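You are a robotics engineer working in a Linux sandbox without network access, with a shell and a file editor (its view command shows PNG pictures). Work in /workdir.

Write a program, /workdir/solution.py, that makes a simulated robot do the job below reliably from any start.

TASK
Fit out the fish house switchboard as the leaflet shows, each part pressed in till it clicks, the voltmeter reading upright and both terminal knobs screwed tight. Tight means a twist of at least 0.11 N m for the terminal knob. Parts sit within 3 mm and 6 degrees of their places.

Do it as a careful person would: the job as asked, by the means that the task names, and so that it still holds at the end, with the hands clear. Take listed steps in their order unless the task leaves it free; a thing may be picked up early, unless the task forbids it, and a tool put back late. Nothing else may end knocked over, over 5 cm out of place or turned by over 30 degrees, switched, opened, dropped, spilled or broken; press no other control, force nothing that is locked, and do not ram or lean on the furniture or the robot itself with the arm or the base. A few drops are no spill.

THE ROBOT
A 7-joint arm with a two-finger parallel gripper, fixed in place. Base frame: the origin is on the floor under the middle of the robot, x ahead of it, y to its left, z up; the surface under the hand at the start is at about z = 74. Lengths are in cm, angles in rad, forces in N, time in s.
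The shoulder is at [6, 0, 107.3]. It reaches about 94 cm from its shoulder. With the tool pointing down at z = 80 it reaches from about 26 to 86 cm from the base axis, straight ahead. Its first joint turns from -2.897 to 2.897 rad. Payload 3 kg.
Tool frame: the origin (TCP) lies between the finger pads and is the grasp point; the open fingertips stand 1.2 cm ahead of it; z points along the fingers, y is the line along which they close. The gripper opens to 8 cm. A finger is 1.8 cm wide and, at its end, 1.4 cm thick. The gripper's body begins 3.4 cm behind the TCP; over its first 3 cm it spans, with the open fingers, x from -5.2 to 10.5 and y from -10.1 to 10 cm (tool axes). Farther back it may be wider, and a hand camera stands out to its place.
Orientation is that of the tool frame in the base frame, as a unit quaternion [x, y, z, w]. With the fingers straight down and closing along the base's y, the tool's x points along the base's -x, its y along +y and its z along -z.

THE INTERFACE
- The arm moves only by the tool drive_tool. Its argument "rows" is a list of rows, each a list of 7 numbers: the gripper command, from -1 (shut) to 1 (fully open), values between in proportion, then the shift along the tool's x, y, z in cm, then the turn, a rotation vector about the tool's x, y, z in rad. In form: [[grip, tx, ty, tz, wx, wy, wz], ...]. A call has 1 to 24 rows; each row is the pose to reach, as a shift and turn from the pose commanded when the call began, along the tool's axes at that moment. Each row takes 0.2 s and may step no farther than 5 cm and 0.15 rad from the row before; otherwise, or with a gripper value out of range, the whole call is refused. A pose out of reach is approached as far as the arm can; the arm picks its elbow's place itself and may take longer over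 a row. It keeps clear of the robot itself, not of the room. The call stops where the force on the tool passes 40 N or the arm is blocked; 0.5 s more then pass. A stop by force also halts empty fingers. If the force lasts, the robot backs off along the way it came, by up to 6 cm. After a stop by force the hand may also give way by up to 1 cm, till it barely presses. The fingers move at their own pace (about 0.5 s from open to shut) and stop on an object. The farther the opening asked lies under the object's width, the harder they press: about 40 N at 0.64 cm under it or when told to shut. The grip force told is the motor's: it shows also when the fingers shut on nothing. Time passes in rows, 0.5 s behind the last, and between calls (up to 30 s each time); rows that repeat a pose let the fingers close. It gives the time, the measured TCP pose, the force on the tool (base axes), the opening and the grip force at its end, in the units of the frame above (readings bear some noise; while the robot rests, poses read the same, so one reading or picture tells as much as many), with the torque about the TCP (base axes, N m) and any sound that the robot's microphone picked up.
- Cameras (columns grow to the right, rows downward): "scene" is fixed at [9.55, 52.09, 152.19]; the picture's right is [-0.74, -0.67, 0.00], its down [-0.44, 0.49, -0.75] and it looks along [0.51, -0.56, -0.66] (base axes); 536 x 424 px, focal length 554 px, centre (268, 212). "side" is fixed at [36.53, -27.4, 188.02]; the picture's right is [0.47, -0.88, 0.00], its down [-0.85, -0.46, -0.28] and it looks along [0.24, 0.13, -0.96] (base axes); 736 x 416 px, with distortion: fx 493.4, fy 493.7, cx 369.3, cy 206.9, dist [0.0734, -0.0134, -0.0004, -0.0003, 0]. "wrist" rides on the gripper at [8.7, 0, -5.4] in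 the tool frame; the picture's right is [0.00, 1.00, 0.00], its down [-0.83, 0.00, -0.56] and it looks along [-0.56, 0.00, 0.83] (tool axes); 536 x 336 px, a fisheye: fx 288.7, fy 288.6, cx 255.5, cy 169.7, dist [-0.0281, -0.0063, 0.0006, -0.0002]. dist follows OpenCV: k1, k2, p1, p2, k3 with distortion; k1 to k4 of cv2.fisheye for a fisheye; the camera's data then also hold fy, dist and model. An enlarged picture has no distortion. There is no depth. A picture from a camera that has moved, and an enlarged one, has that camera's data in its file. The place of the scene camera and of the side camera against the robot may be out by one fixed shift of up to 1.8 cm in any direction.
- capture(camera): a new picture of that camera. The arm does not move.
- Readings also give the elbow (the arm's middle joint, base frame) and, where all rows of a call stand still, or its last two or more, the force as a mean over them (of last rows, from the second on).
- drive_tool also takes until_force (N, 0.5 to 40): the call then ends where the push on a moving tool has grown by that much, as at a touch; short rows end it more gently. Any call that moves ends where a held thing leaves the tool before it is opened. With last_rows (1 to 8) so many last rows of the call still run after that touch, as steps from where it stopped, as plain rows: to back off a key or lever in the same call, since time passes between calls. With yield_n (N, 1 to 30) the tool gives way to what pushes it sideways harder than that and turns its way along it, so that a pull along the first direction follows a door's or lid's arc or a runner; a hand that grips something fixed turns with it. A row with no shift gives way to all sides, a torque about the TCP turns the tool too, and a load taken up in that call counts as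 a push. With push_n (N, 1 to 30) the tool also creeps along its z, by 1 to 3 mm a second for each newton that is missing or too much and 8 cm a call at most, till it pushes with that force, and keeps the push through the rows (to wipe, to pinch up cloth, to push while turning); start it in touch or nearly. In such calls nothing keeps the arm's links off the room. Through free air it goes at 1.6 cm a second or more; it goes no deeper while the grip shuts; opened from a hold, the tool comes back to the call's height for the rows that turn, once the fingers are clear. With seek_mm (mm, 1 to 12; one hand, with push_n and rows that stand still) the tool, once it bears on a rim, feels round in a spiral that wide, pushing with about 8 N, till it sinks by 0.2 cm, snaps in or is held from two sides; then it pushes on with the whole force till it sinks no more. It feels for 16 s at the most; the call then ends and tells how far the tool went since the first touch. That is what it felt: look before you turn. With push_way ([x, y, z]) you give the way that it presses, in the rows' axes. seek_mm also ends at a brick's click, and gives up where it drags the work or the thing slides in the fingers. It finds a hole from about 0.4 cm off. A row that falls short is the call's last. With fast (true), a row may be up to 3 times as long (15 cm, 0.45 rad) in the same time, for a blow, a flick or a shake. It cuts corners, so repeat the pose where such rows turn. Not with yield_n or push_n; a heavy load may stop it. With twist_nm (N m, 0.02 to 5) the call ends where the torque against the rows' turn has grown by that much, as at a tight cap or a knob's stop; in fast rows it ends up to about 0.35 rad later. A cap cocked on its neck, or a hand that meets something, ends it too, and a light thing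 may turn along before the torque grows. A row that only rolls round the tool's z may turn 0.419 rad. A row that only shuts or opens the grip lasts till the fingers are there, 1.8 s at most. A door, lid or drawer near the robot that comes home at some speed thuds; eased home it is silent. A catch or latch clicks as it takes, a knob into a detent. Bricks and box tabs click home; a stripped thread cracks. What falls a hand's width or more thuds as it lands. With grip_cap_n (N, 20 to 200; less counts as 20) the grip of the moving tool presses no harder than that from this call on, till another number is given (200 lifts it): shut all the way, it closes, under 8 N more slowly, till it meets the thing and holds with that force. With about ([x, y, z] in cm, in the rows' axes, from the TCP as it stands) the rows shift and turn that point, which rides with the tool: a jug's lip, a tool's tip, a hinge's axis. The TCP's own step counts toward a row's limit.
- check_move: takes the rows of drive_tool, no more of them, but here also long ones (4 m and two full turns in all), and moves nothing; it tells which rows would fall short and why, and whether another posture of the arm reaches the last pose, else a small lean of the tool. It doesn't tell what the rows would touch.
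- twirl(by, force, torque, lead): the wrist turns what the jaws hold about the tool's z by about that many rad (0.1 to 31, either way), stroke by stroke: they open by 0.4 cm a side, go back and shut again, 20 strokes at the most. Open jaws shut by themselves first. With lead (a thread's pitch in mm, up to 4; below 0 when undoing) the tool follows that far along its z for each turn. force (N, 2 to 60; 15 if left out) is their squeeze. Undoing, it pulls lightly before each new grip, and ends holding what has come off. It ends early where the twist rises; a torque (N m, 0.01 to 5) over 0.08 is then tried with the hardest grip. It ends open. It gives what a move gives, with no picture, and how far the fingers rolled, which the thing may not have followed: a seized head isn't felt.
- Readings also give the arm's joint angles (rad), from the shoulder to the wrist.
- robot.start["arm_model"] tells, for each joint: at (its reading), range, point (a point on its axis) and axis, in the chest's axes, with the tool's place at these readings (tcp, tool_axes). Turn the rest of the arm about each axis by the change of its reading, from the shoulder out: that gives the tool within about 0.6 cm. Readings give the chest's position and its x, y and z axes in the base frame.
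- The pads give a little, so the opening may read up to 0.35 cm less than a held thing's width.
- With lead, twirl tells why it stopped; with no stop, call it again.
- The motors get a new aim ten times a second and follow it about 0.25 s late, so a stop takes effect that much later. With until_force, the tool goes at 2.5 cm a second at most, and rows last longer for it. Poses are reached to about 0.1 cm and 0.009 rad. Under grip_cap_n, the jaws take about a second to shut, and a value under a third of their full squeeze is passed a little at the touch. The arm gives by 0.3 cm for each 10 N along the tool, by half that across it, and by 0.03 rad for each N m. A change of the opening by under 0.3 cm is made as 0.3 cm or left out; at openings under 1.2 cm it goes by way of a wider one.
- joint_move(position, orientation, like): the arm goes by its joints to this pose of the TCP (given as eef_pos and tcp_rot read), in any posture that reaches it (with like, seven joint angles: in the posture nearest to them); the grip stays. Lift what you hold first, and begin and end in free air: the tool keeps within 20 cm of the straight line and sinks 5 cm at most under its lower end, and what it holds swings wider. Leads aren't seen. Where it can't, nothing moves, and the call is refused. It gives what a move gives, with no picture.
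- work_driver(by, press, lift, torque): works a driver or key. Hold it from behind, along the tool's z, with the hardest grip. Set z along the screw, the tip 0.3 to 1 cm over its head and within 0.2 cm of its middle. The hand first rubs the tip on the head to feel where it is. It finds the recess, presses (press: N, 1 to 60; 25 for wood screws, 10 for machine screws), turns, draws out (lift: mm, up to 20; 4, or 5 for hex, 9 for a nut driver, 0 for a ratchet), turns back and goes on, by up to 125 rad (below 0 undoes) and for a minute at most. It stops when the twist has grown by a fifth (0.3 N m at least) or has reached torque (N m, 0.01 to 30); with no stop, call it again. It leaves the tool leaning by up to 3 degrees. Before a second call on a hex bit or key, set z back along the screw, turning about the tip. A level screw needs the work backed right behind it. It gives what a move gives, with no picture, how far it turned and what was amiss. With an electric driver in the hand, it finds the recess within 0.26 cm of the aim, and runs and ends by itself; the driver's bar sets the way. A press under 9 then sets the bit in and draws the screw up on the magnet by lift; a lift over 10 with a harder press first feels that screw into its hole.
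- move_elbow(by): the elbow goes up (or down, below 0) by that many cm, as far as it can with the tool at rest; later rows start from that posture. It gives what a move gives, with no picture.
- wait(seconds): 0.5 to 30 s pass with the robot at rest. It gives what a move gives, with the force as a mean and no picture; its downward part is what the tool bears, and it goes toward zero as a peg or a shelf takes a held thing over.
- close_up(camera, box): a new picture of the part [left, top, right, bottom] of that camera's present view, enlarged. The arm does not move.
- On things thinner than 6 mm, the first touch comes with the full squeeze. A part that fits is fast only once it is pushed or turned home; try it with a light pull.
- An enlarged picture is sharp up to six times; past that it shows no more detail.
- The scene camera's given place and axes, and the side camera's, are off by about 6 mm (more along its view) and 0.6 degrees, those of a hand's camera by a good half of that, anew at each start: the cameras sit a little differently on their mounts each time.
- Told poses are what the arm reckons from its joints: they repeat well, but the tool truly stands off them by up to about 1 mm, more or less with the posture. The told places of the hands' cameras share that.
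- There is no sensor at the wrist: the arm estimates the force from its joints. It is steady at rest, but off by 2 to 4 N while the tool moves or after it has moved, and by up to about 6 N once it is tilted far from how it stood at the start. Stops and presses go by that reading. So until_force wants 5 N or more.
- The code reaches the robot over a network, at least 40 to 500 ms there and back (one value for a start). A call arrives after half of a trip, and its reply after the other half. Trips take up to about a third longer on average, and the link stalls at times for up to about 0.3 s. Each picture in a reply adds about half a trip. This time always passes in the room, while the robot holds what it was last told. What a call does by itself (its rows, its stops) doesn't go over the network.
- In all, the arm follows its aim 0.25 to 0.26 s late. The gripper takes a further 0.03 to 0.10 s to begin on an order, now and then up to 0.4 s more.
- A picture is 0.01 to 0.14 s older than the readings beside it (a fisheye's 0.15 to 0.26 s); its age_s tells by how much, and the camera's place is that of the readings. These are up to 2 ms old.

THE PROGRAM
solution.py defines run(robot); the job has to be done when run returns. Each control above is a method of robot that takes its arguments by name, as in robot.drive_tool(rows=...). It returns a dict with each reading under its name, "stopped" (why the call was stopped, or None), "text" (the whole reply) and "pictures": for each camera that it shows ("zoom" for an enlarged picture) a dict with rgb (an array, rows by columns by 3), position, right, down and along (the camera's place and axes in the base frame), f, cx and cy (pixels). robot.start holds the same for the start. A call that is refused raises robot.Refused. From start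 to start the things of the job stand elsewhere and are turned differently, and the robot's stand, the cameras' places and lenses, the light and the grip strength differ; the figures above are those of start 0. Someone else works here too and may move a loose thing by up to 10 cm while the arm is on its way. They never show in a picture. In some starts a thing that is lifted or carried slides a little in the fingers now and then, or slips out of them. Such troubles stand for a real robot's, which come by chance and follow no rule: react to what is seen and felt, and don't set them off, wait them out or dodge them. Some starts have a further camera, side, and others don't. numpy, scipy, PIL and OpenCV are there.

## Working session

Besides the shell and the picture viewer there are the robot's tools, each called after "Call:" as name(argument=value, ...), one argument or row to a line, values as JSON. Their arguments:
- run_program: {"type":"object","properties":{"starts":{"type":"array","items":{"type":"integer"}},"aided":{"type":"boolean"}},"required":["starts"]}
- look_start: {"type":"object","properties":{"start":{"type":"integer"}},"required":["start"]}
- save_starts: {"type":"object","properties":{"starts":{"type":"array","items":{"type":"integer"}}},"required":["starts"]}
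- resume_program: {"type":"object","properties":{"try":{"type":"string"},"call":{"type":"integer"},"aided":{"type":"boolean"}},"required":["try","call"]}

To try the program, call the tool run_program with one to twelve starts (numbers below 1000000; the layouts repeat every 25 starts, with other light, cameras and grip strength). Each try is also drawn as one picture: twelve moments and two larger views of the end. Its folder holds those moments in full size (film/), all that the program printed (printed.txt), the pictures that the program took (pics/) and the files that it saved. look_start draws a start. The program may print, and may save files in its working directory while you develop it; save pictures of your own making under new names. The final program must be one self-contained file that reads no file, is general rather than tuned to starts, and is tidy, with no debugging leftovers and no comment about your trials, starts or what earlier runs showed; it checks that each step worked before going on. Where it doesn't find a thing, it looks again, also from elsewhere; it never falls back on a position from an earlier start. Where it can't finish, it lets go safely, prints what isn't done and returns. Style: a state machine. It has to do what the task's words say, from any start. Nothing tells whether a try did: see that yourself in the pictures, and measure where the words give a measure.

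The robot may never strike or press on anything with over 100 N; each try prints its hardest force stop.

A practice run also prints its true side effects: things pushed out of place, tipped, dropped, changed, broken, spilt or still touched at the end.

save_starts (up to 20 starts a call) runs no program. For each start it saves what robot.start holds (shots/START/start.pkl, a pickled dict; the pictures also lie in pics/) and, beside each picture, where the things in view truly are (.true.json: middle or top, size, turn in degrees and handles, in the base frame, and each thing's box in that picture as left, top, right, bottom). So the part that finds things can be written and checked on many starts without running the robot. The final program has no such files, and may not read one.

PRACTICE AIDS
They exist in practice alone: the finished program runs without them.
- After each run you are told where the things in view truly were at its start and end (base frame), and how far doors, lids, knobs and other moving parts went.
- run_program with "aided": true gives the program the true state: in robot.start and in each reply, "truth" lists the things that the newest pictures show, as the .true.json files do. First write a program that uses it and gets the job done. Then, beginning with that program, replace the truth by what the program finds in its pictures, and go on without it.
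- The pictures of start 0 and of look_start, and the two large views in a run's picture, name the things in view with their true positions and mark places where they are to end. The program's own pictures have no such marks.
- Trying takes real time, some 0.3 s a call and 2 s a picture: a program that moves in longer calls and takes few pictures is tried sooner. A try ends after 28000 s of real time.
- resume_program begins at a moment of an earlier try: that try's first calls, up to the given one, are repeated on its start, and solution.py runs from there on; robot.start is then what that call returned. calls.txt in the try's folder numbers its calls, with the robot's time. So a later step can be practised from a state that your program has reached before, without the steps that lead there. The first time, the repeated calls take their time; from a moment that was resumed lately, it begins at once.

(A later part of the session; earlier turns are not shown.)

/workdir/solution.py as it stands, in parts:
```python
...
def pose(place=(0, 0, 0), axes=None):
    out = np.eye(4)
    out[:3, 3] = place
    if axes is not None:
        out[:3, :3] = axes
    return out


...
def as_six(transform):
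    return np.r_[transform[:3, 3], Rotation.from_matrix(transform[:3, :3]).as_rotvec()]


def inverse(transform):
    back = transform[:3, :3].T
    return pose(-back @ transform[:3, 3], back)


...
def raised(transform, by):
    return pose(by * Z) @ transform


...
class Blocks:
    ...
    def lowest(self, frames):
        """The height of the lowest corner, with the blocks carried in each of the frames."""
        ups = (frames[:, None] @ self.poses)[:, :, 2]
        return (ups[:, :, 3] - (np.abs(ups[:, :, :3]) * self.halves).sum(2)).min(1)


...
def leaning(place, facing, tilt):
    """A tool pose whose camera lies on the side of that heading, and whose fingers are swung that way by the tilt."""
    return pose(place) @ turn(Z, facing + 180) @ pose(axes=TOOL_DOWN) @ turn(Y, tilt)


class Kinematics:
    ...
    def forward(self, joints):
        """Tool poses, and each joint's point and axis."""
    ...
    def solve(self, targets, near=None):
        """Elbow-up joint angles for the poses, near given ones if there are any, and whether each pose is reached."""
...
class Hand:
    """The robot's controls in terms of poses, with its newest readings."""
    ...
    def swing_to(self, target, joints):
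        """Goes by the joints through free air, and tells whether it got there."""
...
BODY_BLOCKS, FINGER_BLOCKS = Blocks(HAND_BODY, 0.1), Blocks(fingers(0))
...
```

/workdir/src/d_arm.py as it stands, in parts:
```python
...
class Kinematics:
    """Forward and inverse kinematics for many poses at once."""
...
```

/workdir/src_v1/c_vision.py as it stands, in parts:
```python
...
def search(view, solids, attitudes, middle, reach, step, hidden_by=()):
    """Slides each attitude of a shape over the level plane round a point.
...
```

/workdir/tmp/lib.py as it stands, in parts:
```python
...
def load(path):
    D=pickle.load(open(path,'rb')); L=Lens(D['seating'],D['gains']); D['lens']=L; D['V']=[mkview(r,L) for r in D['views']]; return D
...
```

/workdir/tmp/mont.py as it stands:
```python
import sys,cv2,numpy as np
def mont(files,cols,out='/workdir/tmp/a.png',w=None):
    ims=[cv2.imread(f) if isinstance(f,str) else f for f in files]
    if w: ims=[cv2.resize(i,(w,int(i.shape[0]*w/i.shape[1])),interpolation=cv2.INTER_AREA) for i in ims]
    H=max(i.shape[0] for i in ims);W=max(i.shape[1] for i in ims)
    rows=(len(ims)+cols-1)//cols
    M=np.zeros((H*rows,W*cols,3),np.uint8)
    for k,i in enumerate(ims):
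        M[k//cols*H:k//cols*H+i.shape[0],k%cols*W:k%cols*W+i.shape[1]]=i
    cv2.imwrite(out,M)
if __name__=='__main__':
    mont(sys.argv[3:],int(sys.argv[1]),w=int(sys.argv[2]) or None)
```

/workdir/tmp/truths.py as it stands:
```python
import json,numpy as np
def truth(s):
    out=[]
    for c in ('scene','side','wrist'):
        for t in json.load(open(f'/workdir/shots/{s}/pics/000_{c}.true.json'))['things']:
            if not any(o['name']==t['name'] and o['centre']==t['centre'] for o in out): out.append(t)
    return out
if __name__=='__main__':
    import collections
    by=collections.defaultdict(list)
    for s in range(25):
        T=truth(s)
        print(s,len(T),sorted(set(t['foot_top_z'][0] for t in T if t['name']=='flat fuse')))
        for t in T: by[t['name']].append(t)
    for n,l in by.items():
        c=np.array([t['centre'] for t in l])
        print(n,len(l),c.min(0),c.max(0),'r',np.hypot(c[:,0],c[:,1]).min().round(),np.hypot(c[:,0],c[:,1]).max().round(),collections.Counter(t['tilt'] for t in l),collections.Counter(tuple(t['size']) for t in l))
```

```bash
cd /workdir && grep -B3 -m1 REFUSED runs/022_start19/log.txt | cut -c1-420; grep swing runs/022_start19/log.txt | sed -n '/c22[0-9] /p'; cat > exp/e14.py <<'EOF'

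np.set_printoptions(precision=2,suppress=True,linewidth=200)
def run(robot):
    hand=Hand(robot); arm=hand.arm
    def go(T,q):
        try: hand.swing_to(T,q)
        except robot.Refused as e: return 'R' if 'no way' in str(e) else 'X:'+str(e)[:60]
        return '.' if np.abs(hand.joints-q).max()<0.15 else '~%.1f'%np.abs(hand.joints-q).max()
    qb=np.array([0.6888,0.1438,0.0018,2.5947,1.7109,0.4892,-2.4623]); B=arm.forward(qb[None])[0][0]
    A=pose((38.99,28.17,84.8))@leaning((0,0,0),88,52); qa=arm.solve(A)[0][0]; print(qa)
    for up in (0,4,10):
        a,b=raised(A,up),raised(B,up); q1,q2=arm.solve(np.array([a,b]),np.array([qa,qb]))[0]
        P=arm.forward(np.linspace(q1,q2,9))[0]
        print(up,go(a,q1),go(b,q2),go(a,q1),'tcp',P[:,2,3],'body',BODY_BLOCKS.lowest(P))
        print('   steps',[go(T,q) for T,q in zip(P,np.linspace(q1,q2,9))])
        go(raised(hand.aim,8),hand.joints)
    a,b=A,B
    go(raised(a,8),qa); go(a,qa)
    print(robot.check_move(rows=[[1,*as_six(inverse(a)@b).tolist()]])['text'])
EOF
cat src/*.py exp/e14.py > solution.py
```

```text
CARRY c225 t353 cpu38
   c226 t355 rows 2 at [41.14 38.7  80.88] err [-0.07  0.04  0.01] 0.2 F [-1.4 -1.3 -0.3] w 2.81  
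   c227 t356 rows 1 at [41.21 38.67 84.83] err [-0.    0.01 -0.04] 0.2 F [-0.6 -0.6 -0.7] w 2.81  
   REFUSED joint_move it found no way there; nothing moved {'position': [40.04426646639751, 39.63188837758418, 84.86725948578173], 'like': [0.8467883243156104, 0.29100584814029035, 0.0046630558392867965, 2.374587980842442, 1.674357756447279, 0.4245910753362452, -2.3041990276428352], 'orientation': [0.6737268321915415, -0.6641111865317383, -0.230822937051233
```

Call:
run_program(
  starts=[5],
)

```text
start 5: the program ran to its end; ended at 83 s after 42 calls; force stops 0; side effects: none; picture: runs/023_start5/film.png
truly, at the start (base frame, cm): flat fuse middle [42.8, 8.5, 74.2], turned -144.0 degrees; flat fuse middle [56.6, -22.3, 74.2], turned 134.0 degrees; flat fuse middle [43.9, 17.4, 74.2], turned -9.0 degrees; flat fuse middle [41.0, -8.6, 74.2], turned 129.0 degrees; flat fuse middle [88.6, -14.6, 74.2], turned 159.0 degrees; flat fuse middle [65.8, -25.5, 74.2], turned -11.0 degrees; fuse cover middle [76.2, -1.5, 75.2], turned 114.0 degrees; cube relay middle [71.4, 49.3, 75.4], turned 89.0 degrees; cube relay middle [38.8, 37.8, 75.4], turned 8.0 degrees; rocker switch middle [47.4, 36.0, 75.2], turned -74.0 degrees; rocker switch middle [46.2, 48.9, 75.2], turned 17.0 degrees; rocker switch middle [48.0, 58.1, 75.2], turned 165.0 degrees; voltmeter middle [48.7, 26.1, 75.8], turned -6.0 degrees; usb charger middle [61.7, 40.8, 75.8], turned -128.0 degrees; power outlet middle [73.3, 57.6, 75.8], turned 51.0 degrees; dome lamp middle [73.2, 43.1, 75.7], turned 127.0 degrees
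truly, at the end (base frame, cm): flat fuse middle [42.8, 8.5, 74.2], turned -144.0 degrees; flat fuse middle [56.6, -22.3, 74.2], turned 134.0 degrees; flat fuse middle [43.9, 17.4, 74.2], turned -9.0 degrees; flat fuse middle [41.0, -8.6, 74.2], turned 129.0 degrees; flat fuse middle [88.6, -14.6, 74.2], turned 159.0 degrees; flat fuse middle [65.8, -25.5, 74.2], turned -11.0 degrees; fuse cover middle [76.2, -1.5, 75.2], turned 114.0 degrees; cube relay middle [71.4, 49.3, 75.4], turned 89.0 degrees; cube relay middle [38.8, 37.8, 75.4], turned 8.0 degrees; rocker switch middle [47.4, 36.0, 75.2], turned -74.0 degrees; rocker switch middle [46.2, 48.9, 75.2], turned 17.0 degrees; rocker switch middle [48.0, 58.1, 75.2], turned 165.0 degrees; voltmeter middle [48.7, 26.1, 75.8], turned -6.0 degrees; usb charger middle [61.7, 40.8, 75.8], turned -128.0 degrees; power outlet middle [73.3, 57.6, 75.8], turned 51.0 degrees; dome lamp middle [73.2, 43.1, 75.7], turned 127.0 degrees
[0.53 0.15 0.   2.65 1.85 0.76 0.42]
0 . . . tcp [84.8  84.69 84.6  84.55 84.53 84.55 84.59 84.68 84.8 ] body [83.97 82.37 80.36 79.42 79.66 79.95 81.26 81.7  82.01]
   steps ['.', '.', '.', '.', '.', '.', '.', '.', '.']
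4 ~0.3 ~0.4 ~0.3 tcp [88.8  88.68 88.59 88.53 88.51 88.52 88.58 88.67 88.8 ] body [87.97 86.37 84.36 83.42 83.65 83.94 85.25 85.7  86.01]
   steps ['~0.3', '~0.3', '~0.3', '~0.4', '~0.4', '~0.4', '~0.4', '~0.4', '~0.4']
10 . . . tcp [94.8  94.67 94.57 94.51 94.49 94.51 94.57 94.66 94.8 ] body [93.97 92.37 90.37 89.42 89.65 89.94 91.24 91.7  92.01]
   steps ['.', '.', '.', '.', '.', '.', '.', '.', '.']
would fall short: row 1 (row 1: joint 5, 7 at its end (1 is at the shoulder); short by 0.2 cm and 0.122 rad; another posture of the arm reaches the last pose)
```

```bash
cd /workdir/tmp && cat > t1.py <<'EOF'
from lib import *
import re
arm=Kinematics(pickle.load(open('/workdir/shots/5/start.pkl','rb')))
rows=[]
for d in glob.glob('/workdir/runs/022_*'):
    q=None; st=''
    for l in open(d+'/log.txt'):
        m=re.match(r'([A-Z_]+) c\d+',l)
        if m: st=m.group(1)
        m=re.search(r"swing .* q \[(.*?)\]",l); r=re.search(r"REFUSED.*'like': \[(.*?)\]",l)
        if m or r:
            q2=np.array([float(x) for x in (m or r).group(1).replace(',',' ').split()])
            if q is not None and st=='CARRY':
                P=arm.forward(np.linspace(q,q2,21))[0]; up=P[0,2,:3]
                tilt=np.degrees(np.arccos(np.clip(P[:,2,:3]@up,-1,1)))
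                rows.append((bool(r),abs(q2[6]-q[6]),np.degrees(np.linalg.norm(as_six(inverse(P[0])@P[-1])[3:])),tilt.max(),tilt[-1],np.linalg.norm((P[0]-P[-1])[:3,3]),q,q2))
            if m: q=q2
rows.sort(key=lambda r:-r[2])
seen=0
for r in rows[:34]:
    if r[0]:
        seen+=1
        if seen%4!=1: continue
    print(r[0],'dq7 %.1f rot %.0f tiltmax %.0f end %.0f dist %.0f'%r[1:6],r[6],r[7])
EOF
python t1.py
```

```text
True dq7 2.8 rot 180 tiltmax 90 end 90 dist 5 [0.5 0.3 0.  2.6 1.9 0.8 0.3] [ 0.69  0.14  0.    2.6   1.73  0.48 -2.46]
False dq7 3.3 rot 180 tiltmax 86 end 86 dist 18 [0.7 0.9 0.  1.4 1.2 0.6 1.3] [ 0.8  0.5  0.1  2.   1.4  0.4 -2. ]
True dq7 2.8 rot 159 tiltmax 90 end 90 dist 5 [0.6 0.5 0.  2.2 1.4 0.9 0.5] [ 0.85  0.29  0.    2.37  1.73  0.41 -2.32]
False dq7 2.6 rot 157 tiltmax 85 end 85 dist 9 [0.5 0.8 0.  1.6 1.2 0.9 0.9] [ 0.7  0.7  0.1  1.8  1.2  0.3 -1.7]
True dq7 2.8 rot 155 tiltmax 87 end 87 dist 5 [0.6 0.5 0.  2.2 1.3 0.9 0.5] [ 0.85  0.29  0.    2.37  1.69  0.42 -2.31]
False dq7 2.3 rot 120 tiltmax 4 end 4 dist 15 [ 0.5  0.8  0.   1.5 -0.   0.8  0.5] [ 0.3  0.6 -0.   1.7  0.   0.8 -1.8]
False dq7 2.2 rot 115 tiltmax 3 end 3 dist 17 [ 0.5  0.8 -0.   1.6  0.   0.8  0.2] [ 0.3  0.6  0.   1.7 -0.   0.8 -2. ]
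False dq7 1.3 rot 109 tiltmax 5 end 5 dist 39 [ 1.   0.3 -0.   2.5  0.   0.4 -2.4] [ 0.4  0.6  0.   1.8 -0.   0.7 -1.1]
False dq7 1.8 rot 109 tiltmax 4 end 4 dist 24 [ 0.6  0.5  0.   2.1 -0.   0.5 -2.1] [ 0.5  1.1 -0.   0.8  0.   1.2 -0.3]
False dq7 2.4 rot 94 tiltmax 90 end 89 dist 6 [ 0.8  0.5  0.   2.  -0.1  1.5 -0.1] [ 0.6  0.1  0.   2.6  1.7  0.5 -2.5]
False dq7 2.3 rot 93 tiltmax 93 end 93 dist 2 [ 0.9  0.3  0.   2.5 -1.9  0.8 -0.4] [ 0.5  0.5  0.1  2.   0.4  1.2 -2.7]
False dq7 1.1 rot 92 tiltmax 2 end 2 dist 33 [ 0.7  0.3  0.   2.4 -0.   0.4 -1.9] [ 0.2  0.6 -0.   1.8  0.   0.7 -0.8]
False dq7 2.1 rot 92 tiltmax 91 end 91 dist 5 [ 1.1  0.3 -0.   2.5 -1.8  0.8 -0.5] [ 0.7  0.6  0.1  1.9  0.4  1.2 -2.6]
False dq7 2.3 rot 91 tiltmax 90 end 90 dist 3 [ 1.1  0.2  0.   2.5 -1.9  0.7 -0.4] [ 0.7  0.4  0.1  2.1  0.4  1.2 -2.7]
False dq7 1.3 rot 86 tiltmax 5 end 5 dist 26 [ 0.6  0.4  0.   2.4  0.   0.4 -0.1] [ 0.4  0.7 -0.   1.6 -0.   0.8  1.2]
False dq7 1.4 rot 86 tiltmax 4 end 4 dist 13 [ 0.4  0.5  0.   1.9 -0.   0.8 -1.2] [ 0.5  0.3  0.   2.4 -0.   0.4 -2.6]
False dq7 1.6 rot 86 tiltmax 5 end 5 dist 5 [ 0.8  0.4  0.   2.4 -0.   0.4 -0.7] [ 0.9  0.4 -0.   2.4  0.   0.4  0.9]
False dq7 1.0 rot 86 tiltmax 3 end 3 dist 31 [ 0.9  0.4  0.   2.3 -0.   0.5 -2.2] [ 0.4  0.5  0.   1.9 -0.   0.8 -1.2]
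False dq7 1.8 rot 85 tiltmax 84 end 84 dist 5 [ 1.2  0.5 -0.   2.1 -0.9  1.2 -0.5] [ 0.8  0.3  0.1  2.4  0.9  0.7 -2.3]
False dq7 1.2 rot 84 tiltmax 84 end 84 dist 3 [ 0.8  1.1 -0.   1.  -0.4  1.9 -0.4] [ 0.6  0.4  0.1  2.2  1.2  0.3 -1.6]
False dq7 1.6 rot 83 tiltmax 84 end 82 dist 9 [ 0.8  0.8 -0.   1.3 -0.5  1.7 -0.5] [ 0.6  0.3  0.1  2.3  1.4  0.4 -2.1]
False dq7 0.8 rot 80 tiltmax 5 end 5 dist 39 [ 0.8  0.4  0.   2.4 -0.   0.4 -1.6] [ 0.2  0.6  0.   1.8 -0.   0.7 -0.8]
False dq7 1.0 rot 80 tiltmax 2 end 2 dist 26 [ 0.7  0.3 -0.   2.4  0.   0.4 -2.3] [ 0.3  0.4 -0.   2.   0.   0.7 -1.3]
False dq7 1.3 rot 79 tiltmax 79 end 79 dist 14 [ 0.5  0.8  0.   1.6  0.3  0.9 -2.1] [ 0.9  0.8 -0.   1.5 -1.2  1.3 -0.8]
False dq7 1.3 rot 79 tiltmax 79 end 79 dist 11 [ 0.5  0.7  0.   1.8  0.4  0.7 -2. ] [ 0.9  0.7  0.   1.7 -1.1  1.4 -0.7]
False dq7 0.5 rot 51 tiltmax 51 end 51 dist 6 [ 0.8  1.1  0.   0.9 -0.6  1.8 -0.8] [ 0.6  0.9  0.   1.3  0.1  1.3 -1.3]
False dq7 0.6 rot 47 tiltmax 47 end 47 dist 4 [ 0.8  1.   0.   1.1 -0.3  1.4 -1.4] [ 1.   1.1 -0.   1.2 -1.   1.5 -0.8]
```

```bash
cd /workdir && cat > exp/e14.py <<'EOF'

np.set_printoptions(precision=2,suppress=True,linewidth=200)
def run(robot):
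    import pickle
    st=dict(robot.start); s0=pickle.load(open('/workdir/shots/19/start.pkl','rb'))
    print('keys',[k for k in s0 if k not in st])
    class R:
        start={**s0,**st}; Refused=robot.Refused
        def __getattr__(s,n): return getattr(robot,n)
    hand=Hand(R()); arm=hand.arm; hand.asked=0
    def go(T,q):
        try: hand.swing_to(T,q)
        except robot.Refused as e: return 'R' if 'no way' in str(e) else 'X:'+str(e)[:60]
        return '.' if np.abs(hand.joints-q).max()<0.15 else '~%.1f'%np.abs(hand.joints-q).max()
    qb=np.array([0.8467883243156104, 0.29100584814029035, 0.0046630558392867965, 2.374587980842442, 1.674357756447279, 0.4245910753362452, -2.3041990276428352]); B=arm.forward(qb[None])[0][0]
    A=hand.pose; qa=hand.joints; print(qa,A[:3,3],hand.opening)
    for up in (0,4,10):
        a,b=raised(A,up),raised(B,up); q1,q2=arm.solve(np.array([a,b]),np.array([qa,qb]))[0]
        P=arm.forward(np.linspace(q1,q2,9))[0]
        print(up,go(a,q1),go(b,q2),go(a,q1),'tcp',P[:,2,3],'body',BODY_BLOCKS.lowest(P))
        Q=np.linspace(q1,q2,9)
        print('   from start',[(go(T,q),go(a,q1)) for T,q in list(zip(P,Q))[2:]])
        print('   steps',[go(T,q) for T,q in zip(P,Q)], 'back',[go(T,q) for T,q in zip(P[::-2],Q[::-2])])
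EOF
cat src/*.py exp/e14.py > solution.py; sed -n '226,236p' runs/022_start19/calls.txt
```

```text
226 354.6 s drive_tool
227 355.7 s drive_tool
228 361.1 s drive_tool
229 362.3 s drive_tool
230 363.4 s drive_tool
231 365.1 s drive_tool
232 367.3 s joint_move
233 368.7 s wait
234 369.0 s close_up
235 369.7 s close_up
236 372.2 s drive_tool
```

Call:
resume_program(
  try="022_start19",
  call=227,
)

```text
start 19: the program ran to its end; ended at 557 s after 93 calls; force stops 0; side effects: pp relay0 is still touched; picture: runs/024_start19/film.png
truly, at the start (base frame, cm): flat fuse middle [55.6, 28.8, 74.2], turned 60.0 degrees; flat fuse middle [71.3, 4.1, 74.2], turned -53.0 degrees; flat fuse middle [68.1, -3.8, 74.2], turned 109.0 degrees; flat fuse middle [48.4, -11.9, 74.2], turned -23.0 degrees; flat fuse middle [50.3, 26.2, 74.2], turned 33.0 degrees; flat fuse middle [50.0, 20.1, 74.2], turned 61.0 degrees; fuse cover middle [84.3, 4.8, 75.2], turned -34.0 degrees; cube relay middle [40.4, 40.1, 75.4], turned 121.0 degrees; cube relay middle [46.3, 64.3, 75.4], turned -129.0 degrees; rocker switch middle [57.4, 47.1, 75.2], turned 109.0 degrees; rocker switch middle [48.0, 56.2, 75.2], turned 63.0 degrees; rocker switch middle [57.1, 23.5, 75.2], turned 165.0 degrees; voltmeter middle [85.0, 32.1, 75.8], turned 23.0 degrees; usb charger middle [73.0, 51.1, 75.8], turned -140.0 degrees; power outlet middle [60.0, 66.9, 75.8], turned -151.0 degrees; dome lamp middle [63.1, 54.8, 75.7], turned 90.0 degrees
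truly, at the end (base frame, cm): flat fuse middle [55.6, 28.8, 74.2], turned 60.0 degrees; flat fuse middle [71.3, 4.1, 74.2], turned -53.0 degrees; flat fuse middle [50.3, 26.2, 74.2], turned 33.0 degrees; flat fuse middle [50.0, 20.1, 74.2], turned 61.0 degrees; fuse cover middle [84.3, 4.8, 75.2], turned -34.0 degrees; cube relay middle [40.5, 40.0, 94.5], turned -117.0 degrees; cube relay middle [46.3, 64.3, 75.4], turned -129.0 degrees; rocker switch middle [57.4, 47.1, 75.2], turned 109.0 degrees; rocker switch middle [48.0, 56.2, 75.2], turned 63.0 degrees; rocker switch middle [57.1, 23.5, 75.2], turned 165.0 degrees; voltmeter middle [74.8, 39.5, 77.7], turned -90.0 degrees; usb charger middle [74.8, 33.8, 77.7], turned -90.0 degrees; power outlet middle [74.8, 28.1, 77.7], turned 164.0 degrees; dome lamp middle [69.0, 28.1, 78.2], turned -140.0 degrees; terminal knob middle [82.5, 16.4, 74.9], turned 24.0 degrees
keys []
[0.56 0.4  0.05 2.26 1.27 0.95 0.61] [41.22 38.68 84.81] 2.81
0 . R . tcp [84.81 84.75 84.72 84.7  84.7  84.71 84.74 84.79 84.86] body [83.96 82.39 80.42 79.53 79.82 80.11 81.44 81.83 82.14]
   from start [('.', '.'), ('.', '.'), ('.', '.'), ('.', '.'), ('.', '.'), ('.', '.'), ('R', '.')]
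   steps ['.', '.', '.', '.', '.', '.', '.', '.', '.'] back ['.', '.', '.', '.', '.']
4 . R . tcp [88.81 88.71 88.65 88.61 88.6  88.63 88.67 88.75 88.86] body [87.96 86.39 84.42 83.51 83.77 84.07 85.39 85.83 86.14]
   from start [('.', '.'), ('.', '.'), ('.', '.'), ('.', '.'), ('.', '.'), ('.', '.'), ('R', '.')]
   steps ['.', '.', '.', '.', '.', '.', '.', '.', '.'] back ['.', '.', '.', '.', '.']
10 . R . tcp [94.81 94.63 94.5  94.42 94.4  94.43 94.52 94.66 94.86] body [93.96 92.39 90.4  89.46 89.67 89.99 91.28 91.82 92.14]
   from start [('.', '.'), ('.', '.'), ('.', '.'), ('~0.2', '.'), ('~0.2', '.'), ('~0.2', '.'), ('R', '.')]
   steps ['.', '.', '.', '.', '.', '~0.2', '~0.2', '~0.2', '~0.2'] back ['~0.2', '~0.2', '.', '.', '.']
```

```bash
cd /workdir/tmp && cat > t1.py <<'EOF'
from lib import *
arm=Kinematics(pickle.load(open('/workdir/shots/5/start.pkl','rb')))
for name,q in (('hit',[0.3,1.18,-0.8,1.85,0.5,-0.3,-2.5]),('side ok',[0.6,0.35,0,2.6,1.9,0.8,0.4]),('side2',[0.8,0.65,0,2.0,1.2,0.3,-1.7]),('out',[0,0.95,0,1.5,0,-0.2,-3.14]),('far',[0,1.9,0,0.5,0,0.0,-3.14])):
    T,P,A=arm.forward(np.array([q],float)); print(name,'tcp',T[0,:3,3],'z',T[0,:3,2],'x',T[0,:3,0]); print('   elbow',P[0,3],'wrist',P[0,5],'ax6',A[0,5],'p7',P[0,6])
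EOF
python t1.py; ls ../runs/024_start19/film; python mont.py 2 640 ../runs/023_start5/film/03* ../runs/023_start5/film/06* ../runs/020_start1/film/01* ../runs/020_start1/film/03*
```

```text
hit tcp [ 69.23 -36.19  82.36] z [ 0.44 -0.71 -0.55] x [ 0.28 -0.47  0.84]
   elbow [ 37.76   3.61 114.02] wrist [ 53.65 -20.89  87.77] ax6 [ 0.52  0.7  -0.49] p7 [ 64.82 -29.08  87.85]
side ok tcp [34.94 29.78 78.21] z [-0.09  0.76 -0.64] x [0.09 0.65 0.76]
   elbow [ 21.34  10.49 134.15] wrist [34.05 19.18 98.03] ax6 [0.95 0.26 0.18] p7 [35.8  22.14 84.6 ]
side2 tcp [50.99 43.24 78.17] z [ 0.05  0.45 -0.89] x [-0.19 -0.87 -0.45]
   elbow [ 23.9   18.42 127.46] wrist [41.59 36.63 97.5 ] ax6 [0.31 0.84 0.44] p7 [50.49 38.77 87.09]
out tcp [88.98 -0.01 88.5 ] z [ 0.78  0.   -0.63] x [ 0.63 -0.    0.78]
   elbow [ 36.51  -0.01 118.97] wrist [67.34 -0.01 94.65] ax6 [-0.  1. -0.] p7 [81.2  -0.01 94.78]
far tcp [85.72 -0.02 57.21] z [ 0.68 -0.   -0.74] x [ 0.74 -0.    0.68]
   elbow [33.23 -0.01 89.27] wrist [65.24 -0.01 66.53] ax6 [ 0.  1. -0.] p7 [78.97 -0.01 64.59]
00_0s.png
01_26s.png
02_48s.png
03_83s.png
04_105s.png
05_132s.png
06_167s.png
07_210s.png
08_262s.png
09_365s.png
10_452s.png
11_557s.png
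```

View /workdir/tmp/a.png

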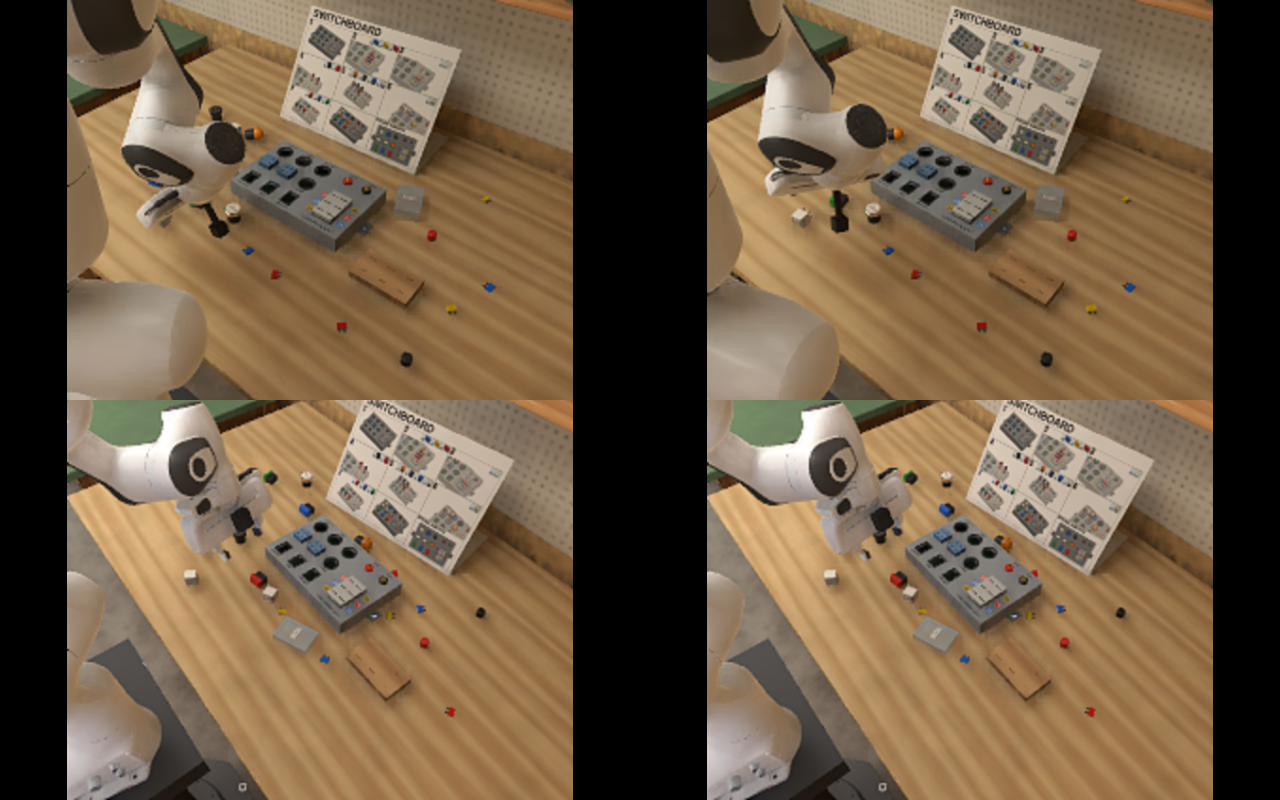

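```bash
cd /workdir; ls; wc -l src/*.py; cat tmp/dev.sh
```

```text
exp
pics
runs
shots
solution.py
src
src_v1
start0
tmp
  201 src/a_geom.py
  205 src/b_models.py
  344 src/c_vision.py
  101 src/d_arm.py
  134 src/e_hand.py
  168 src/f_room.py
  152 src/g_finding.py
  226 src/h_planner.py
   98 src/i_scout.py
  338 src/j_job.py
 1967 total
cd /workdir; cat src/*.py exp/dev.py > solution.py; for l in "$@"; do echo "$l" >> solution.py; done; python -m pyflakes solution.py 2>/dev/null | head; python -c "import ast;ast.parse(open('solution.py').read())"
```

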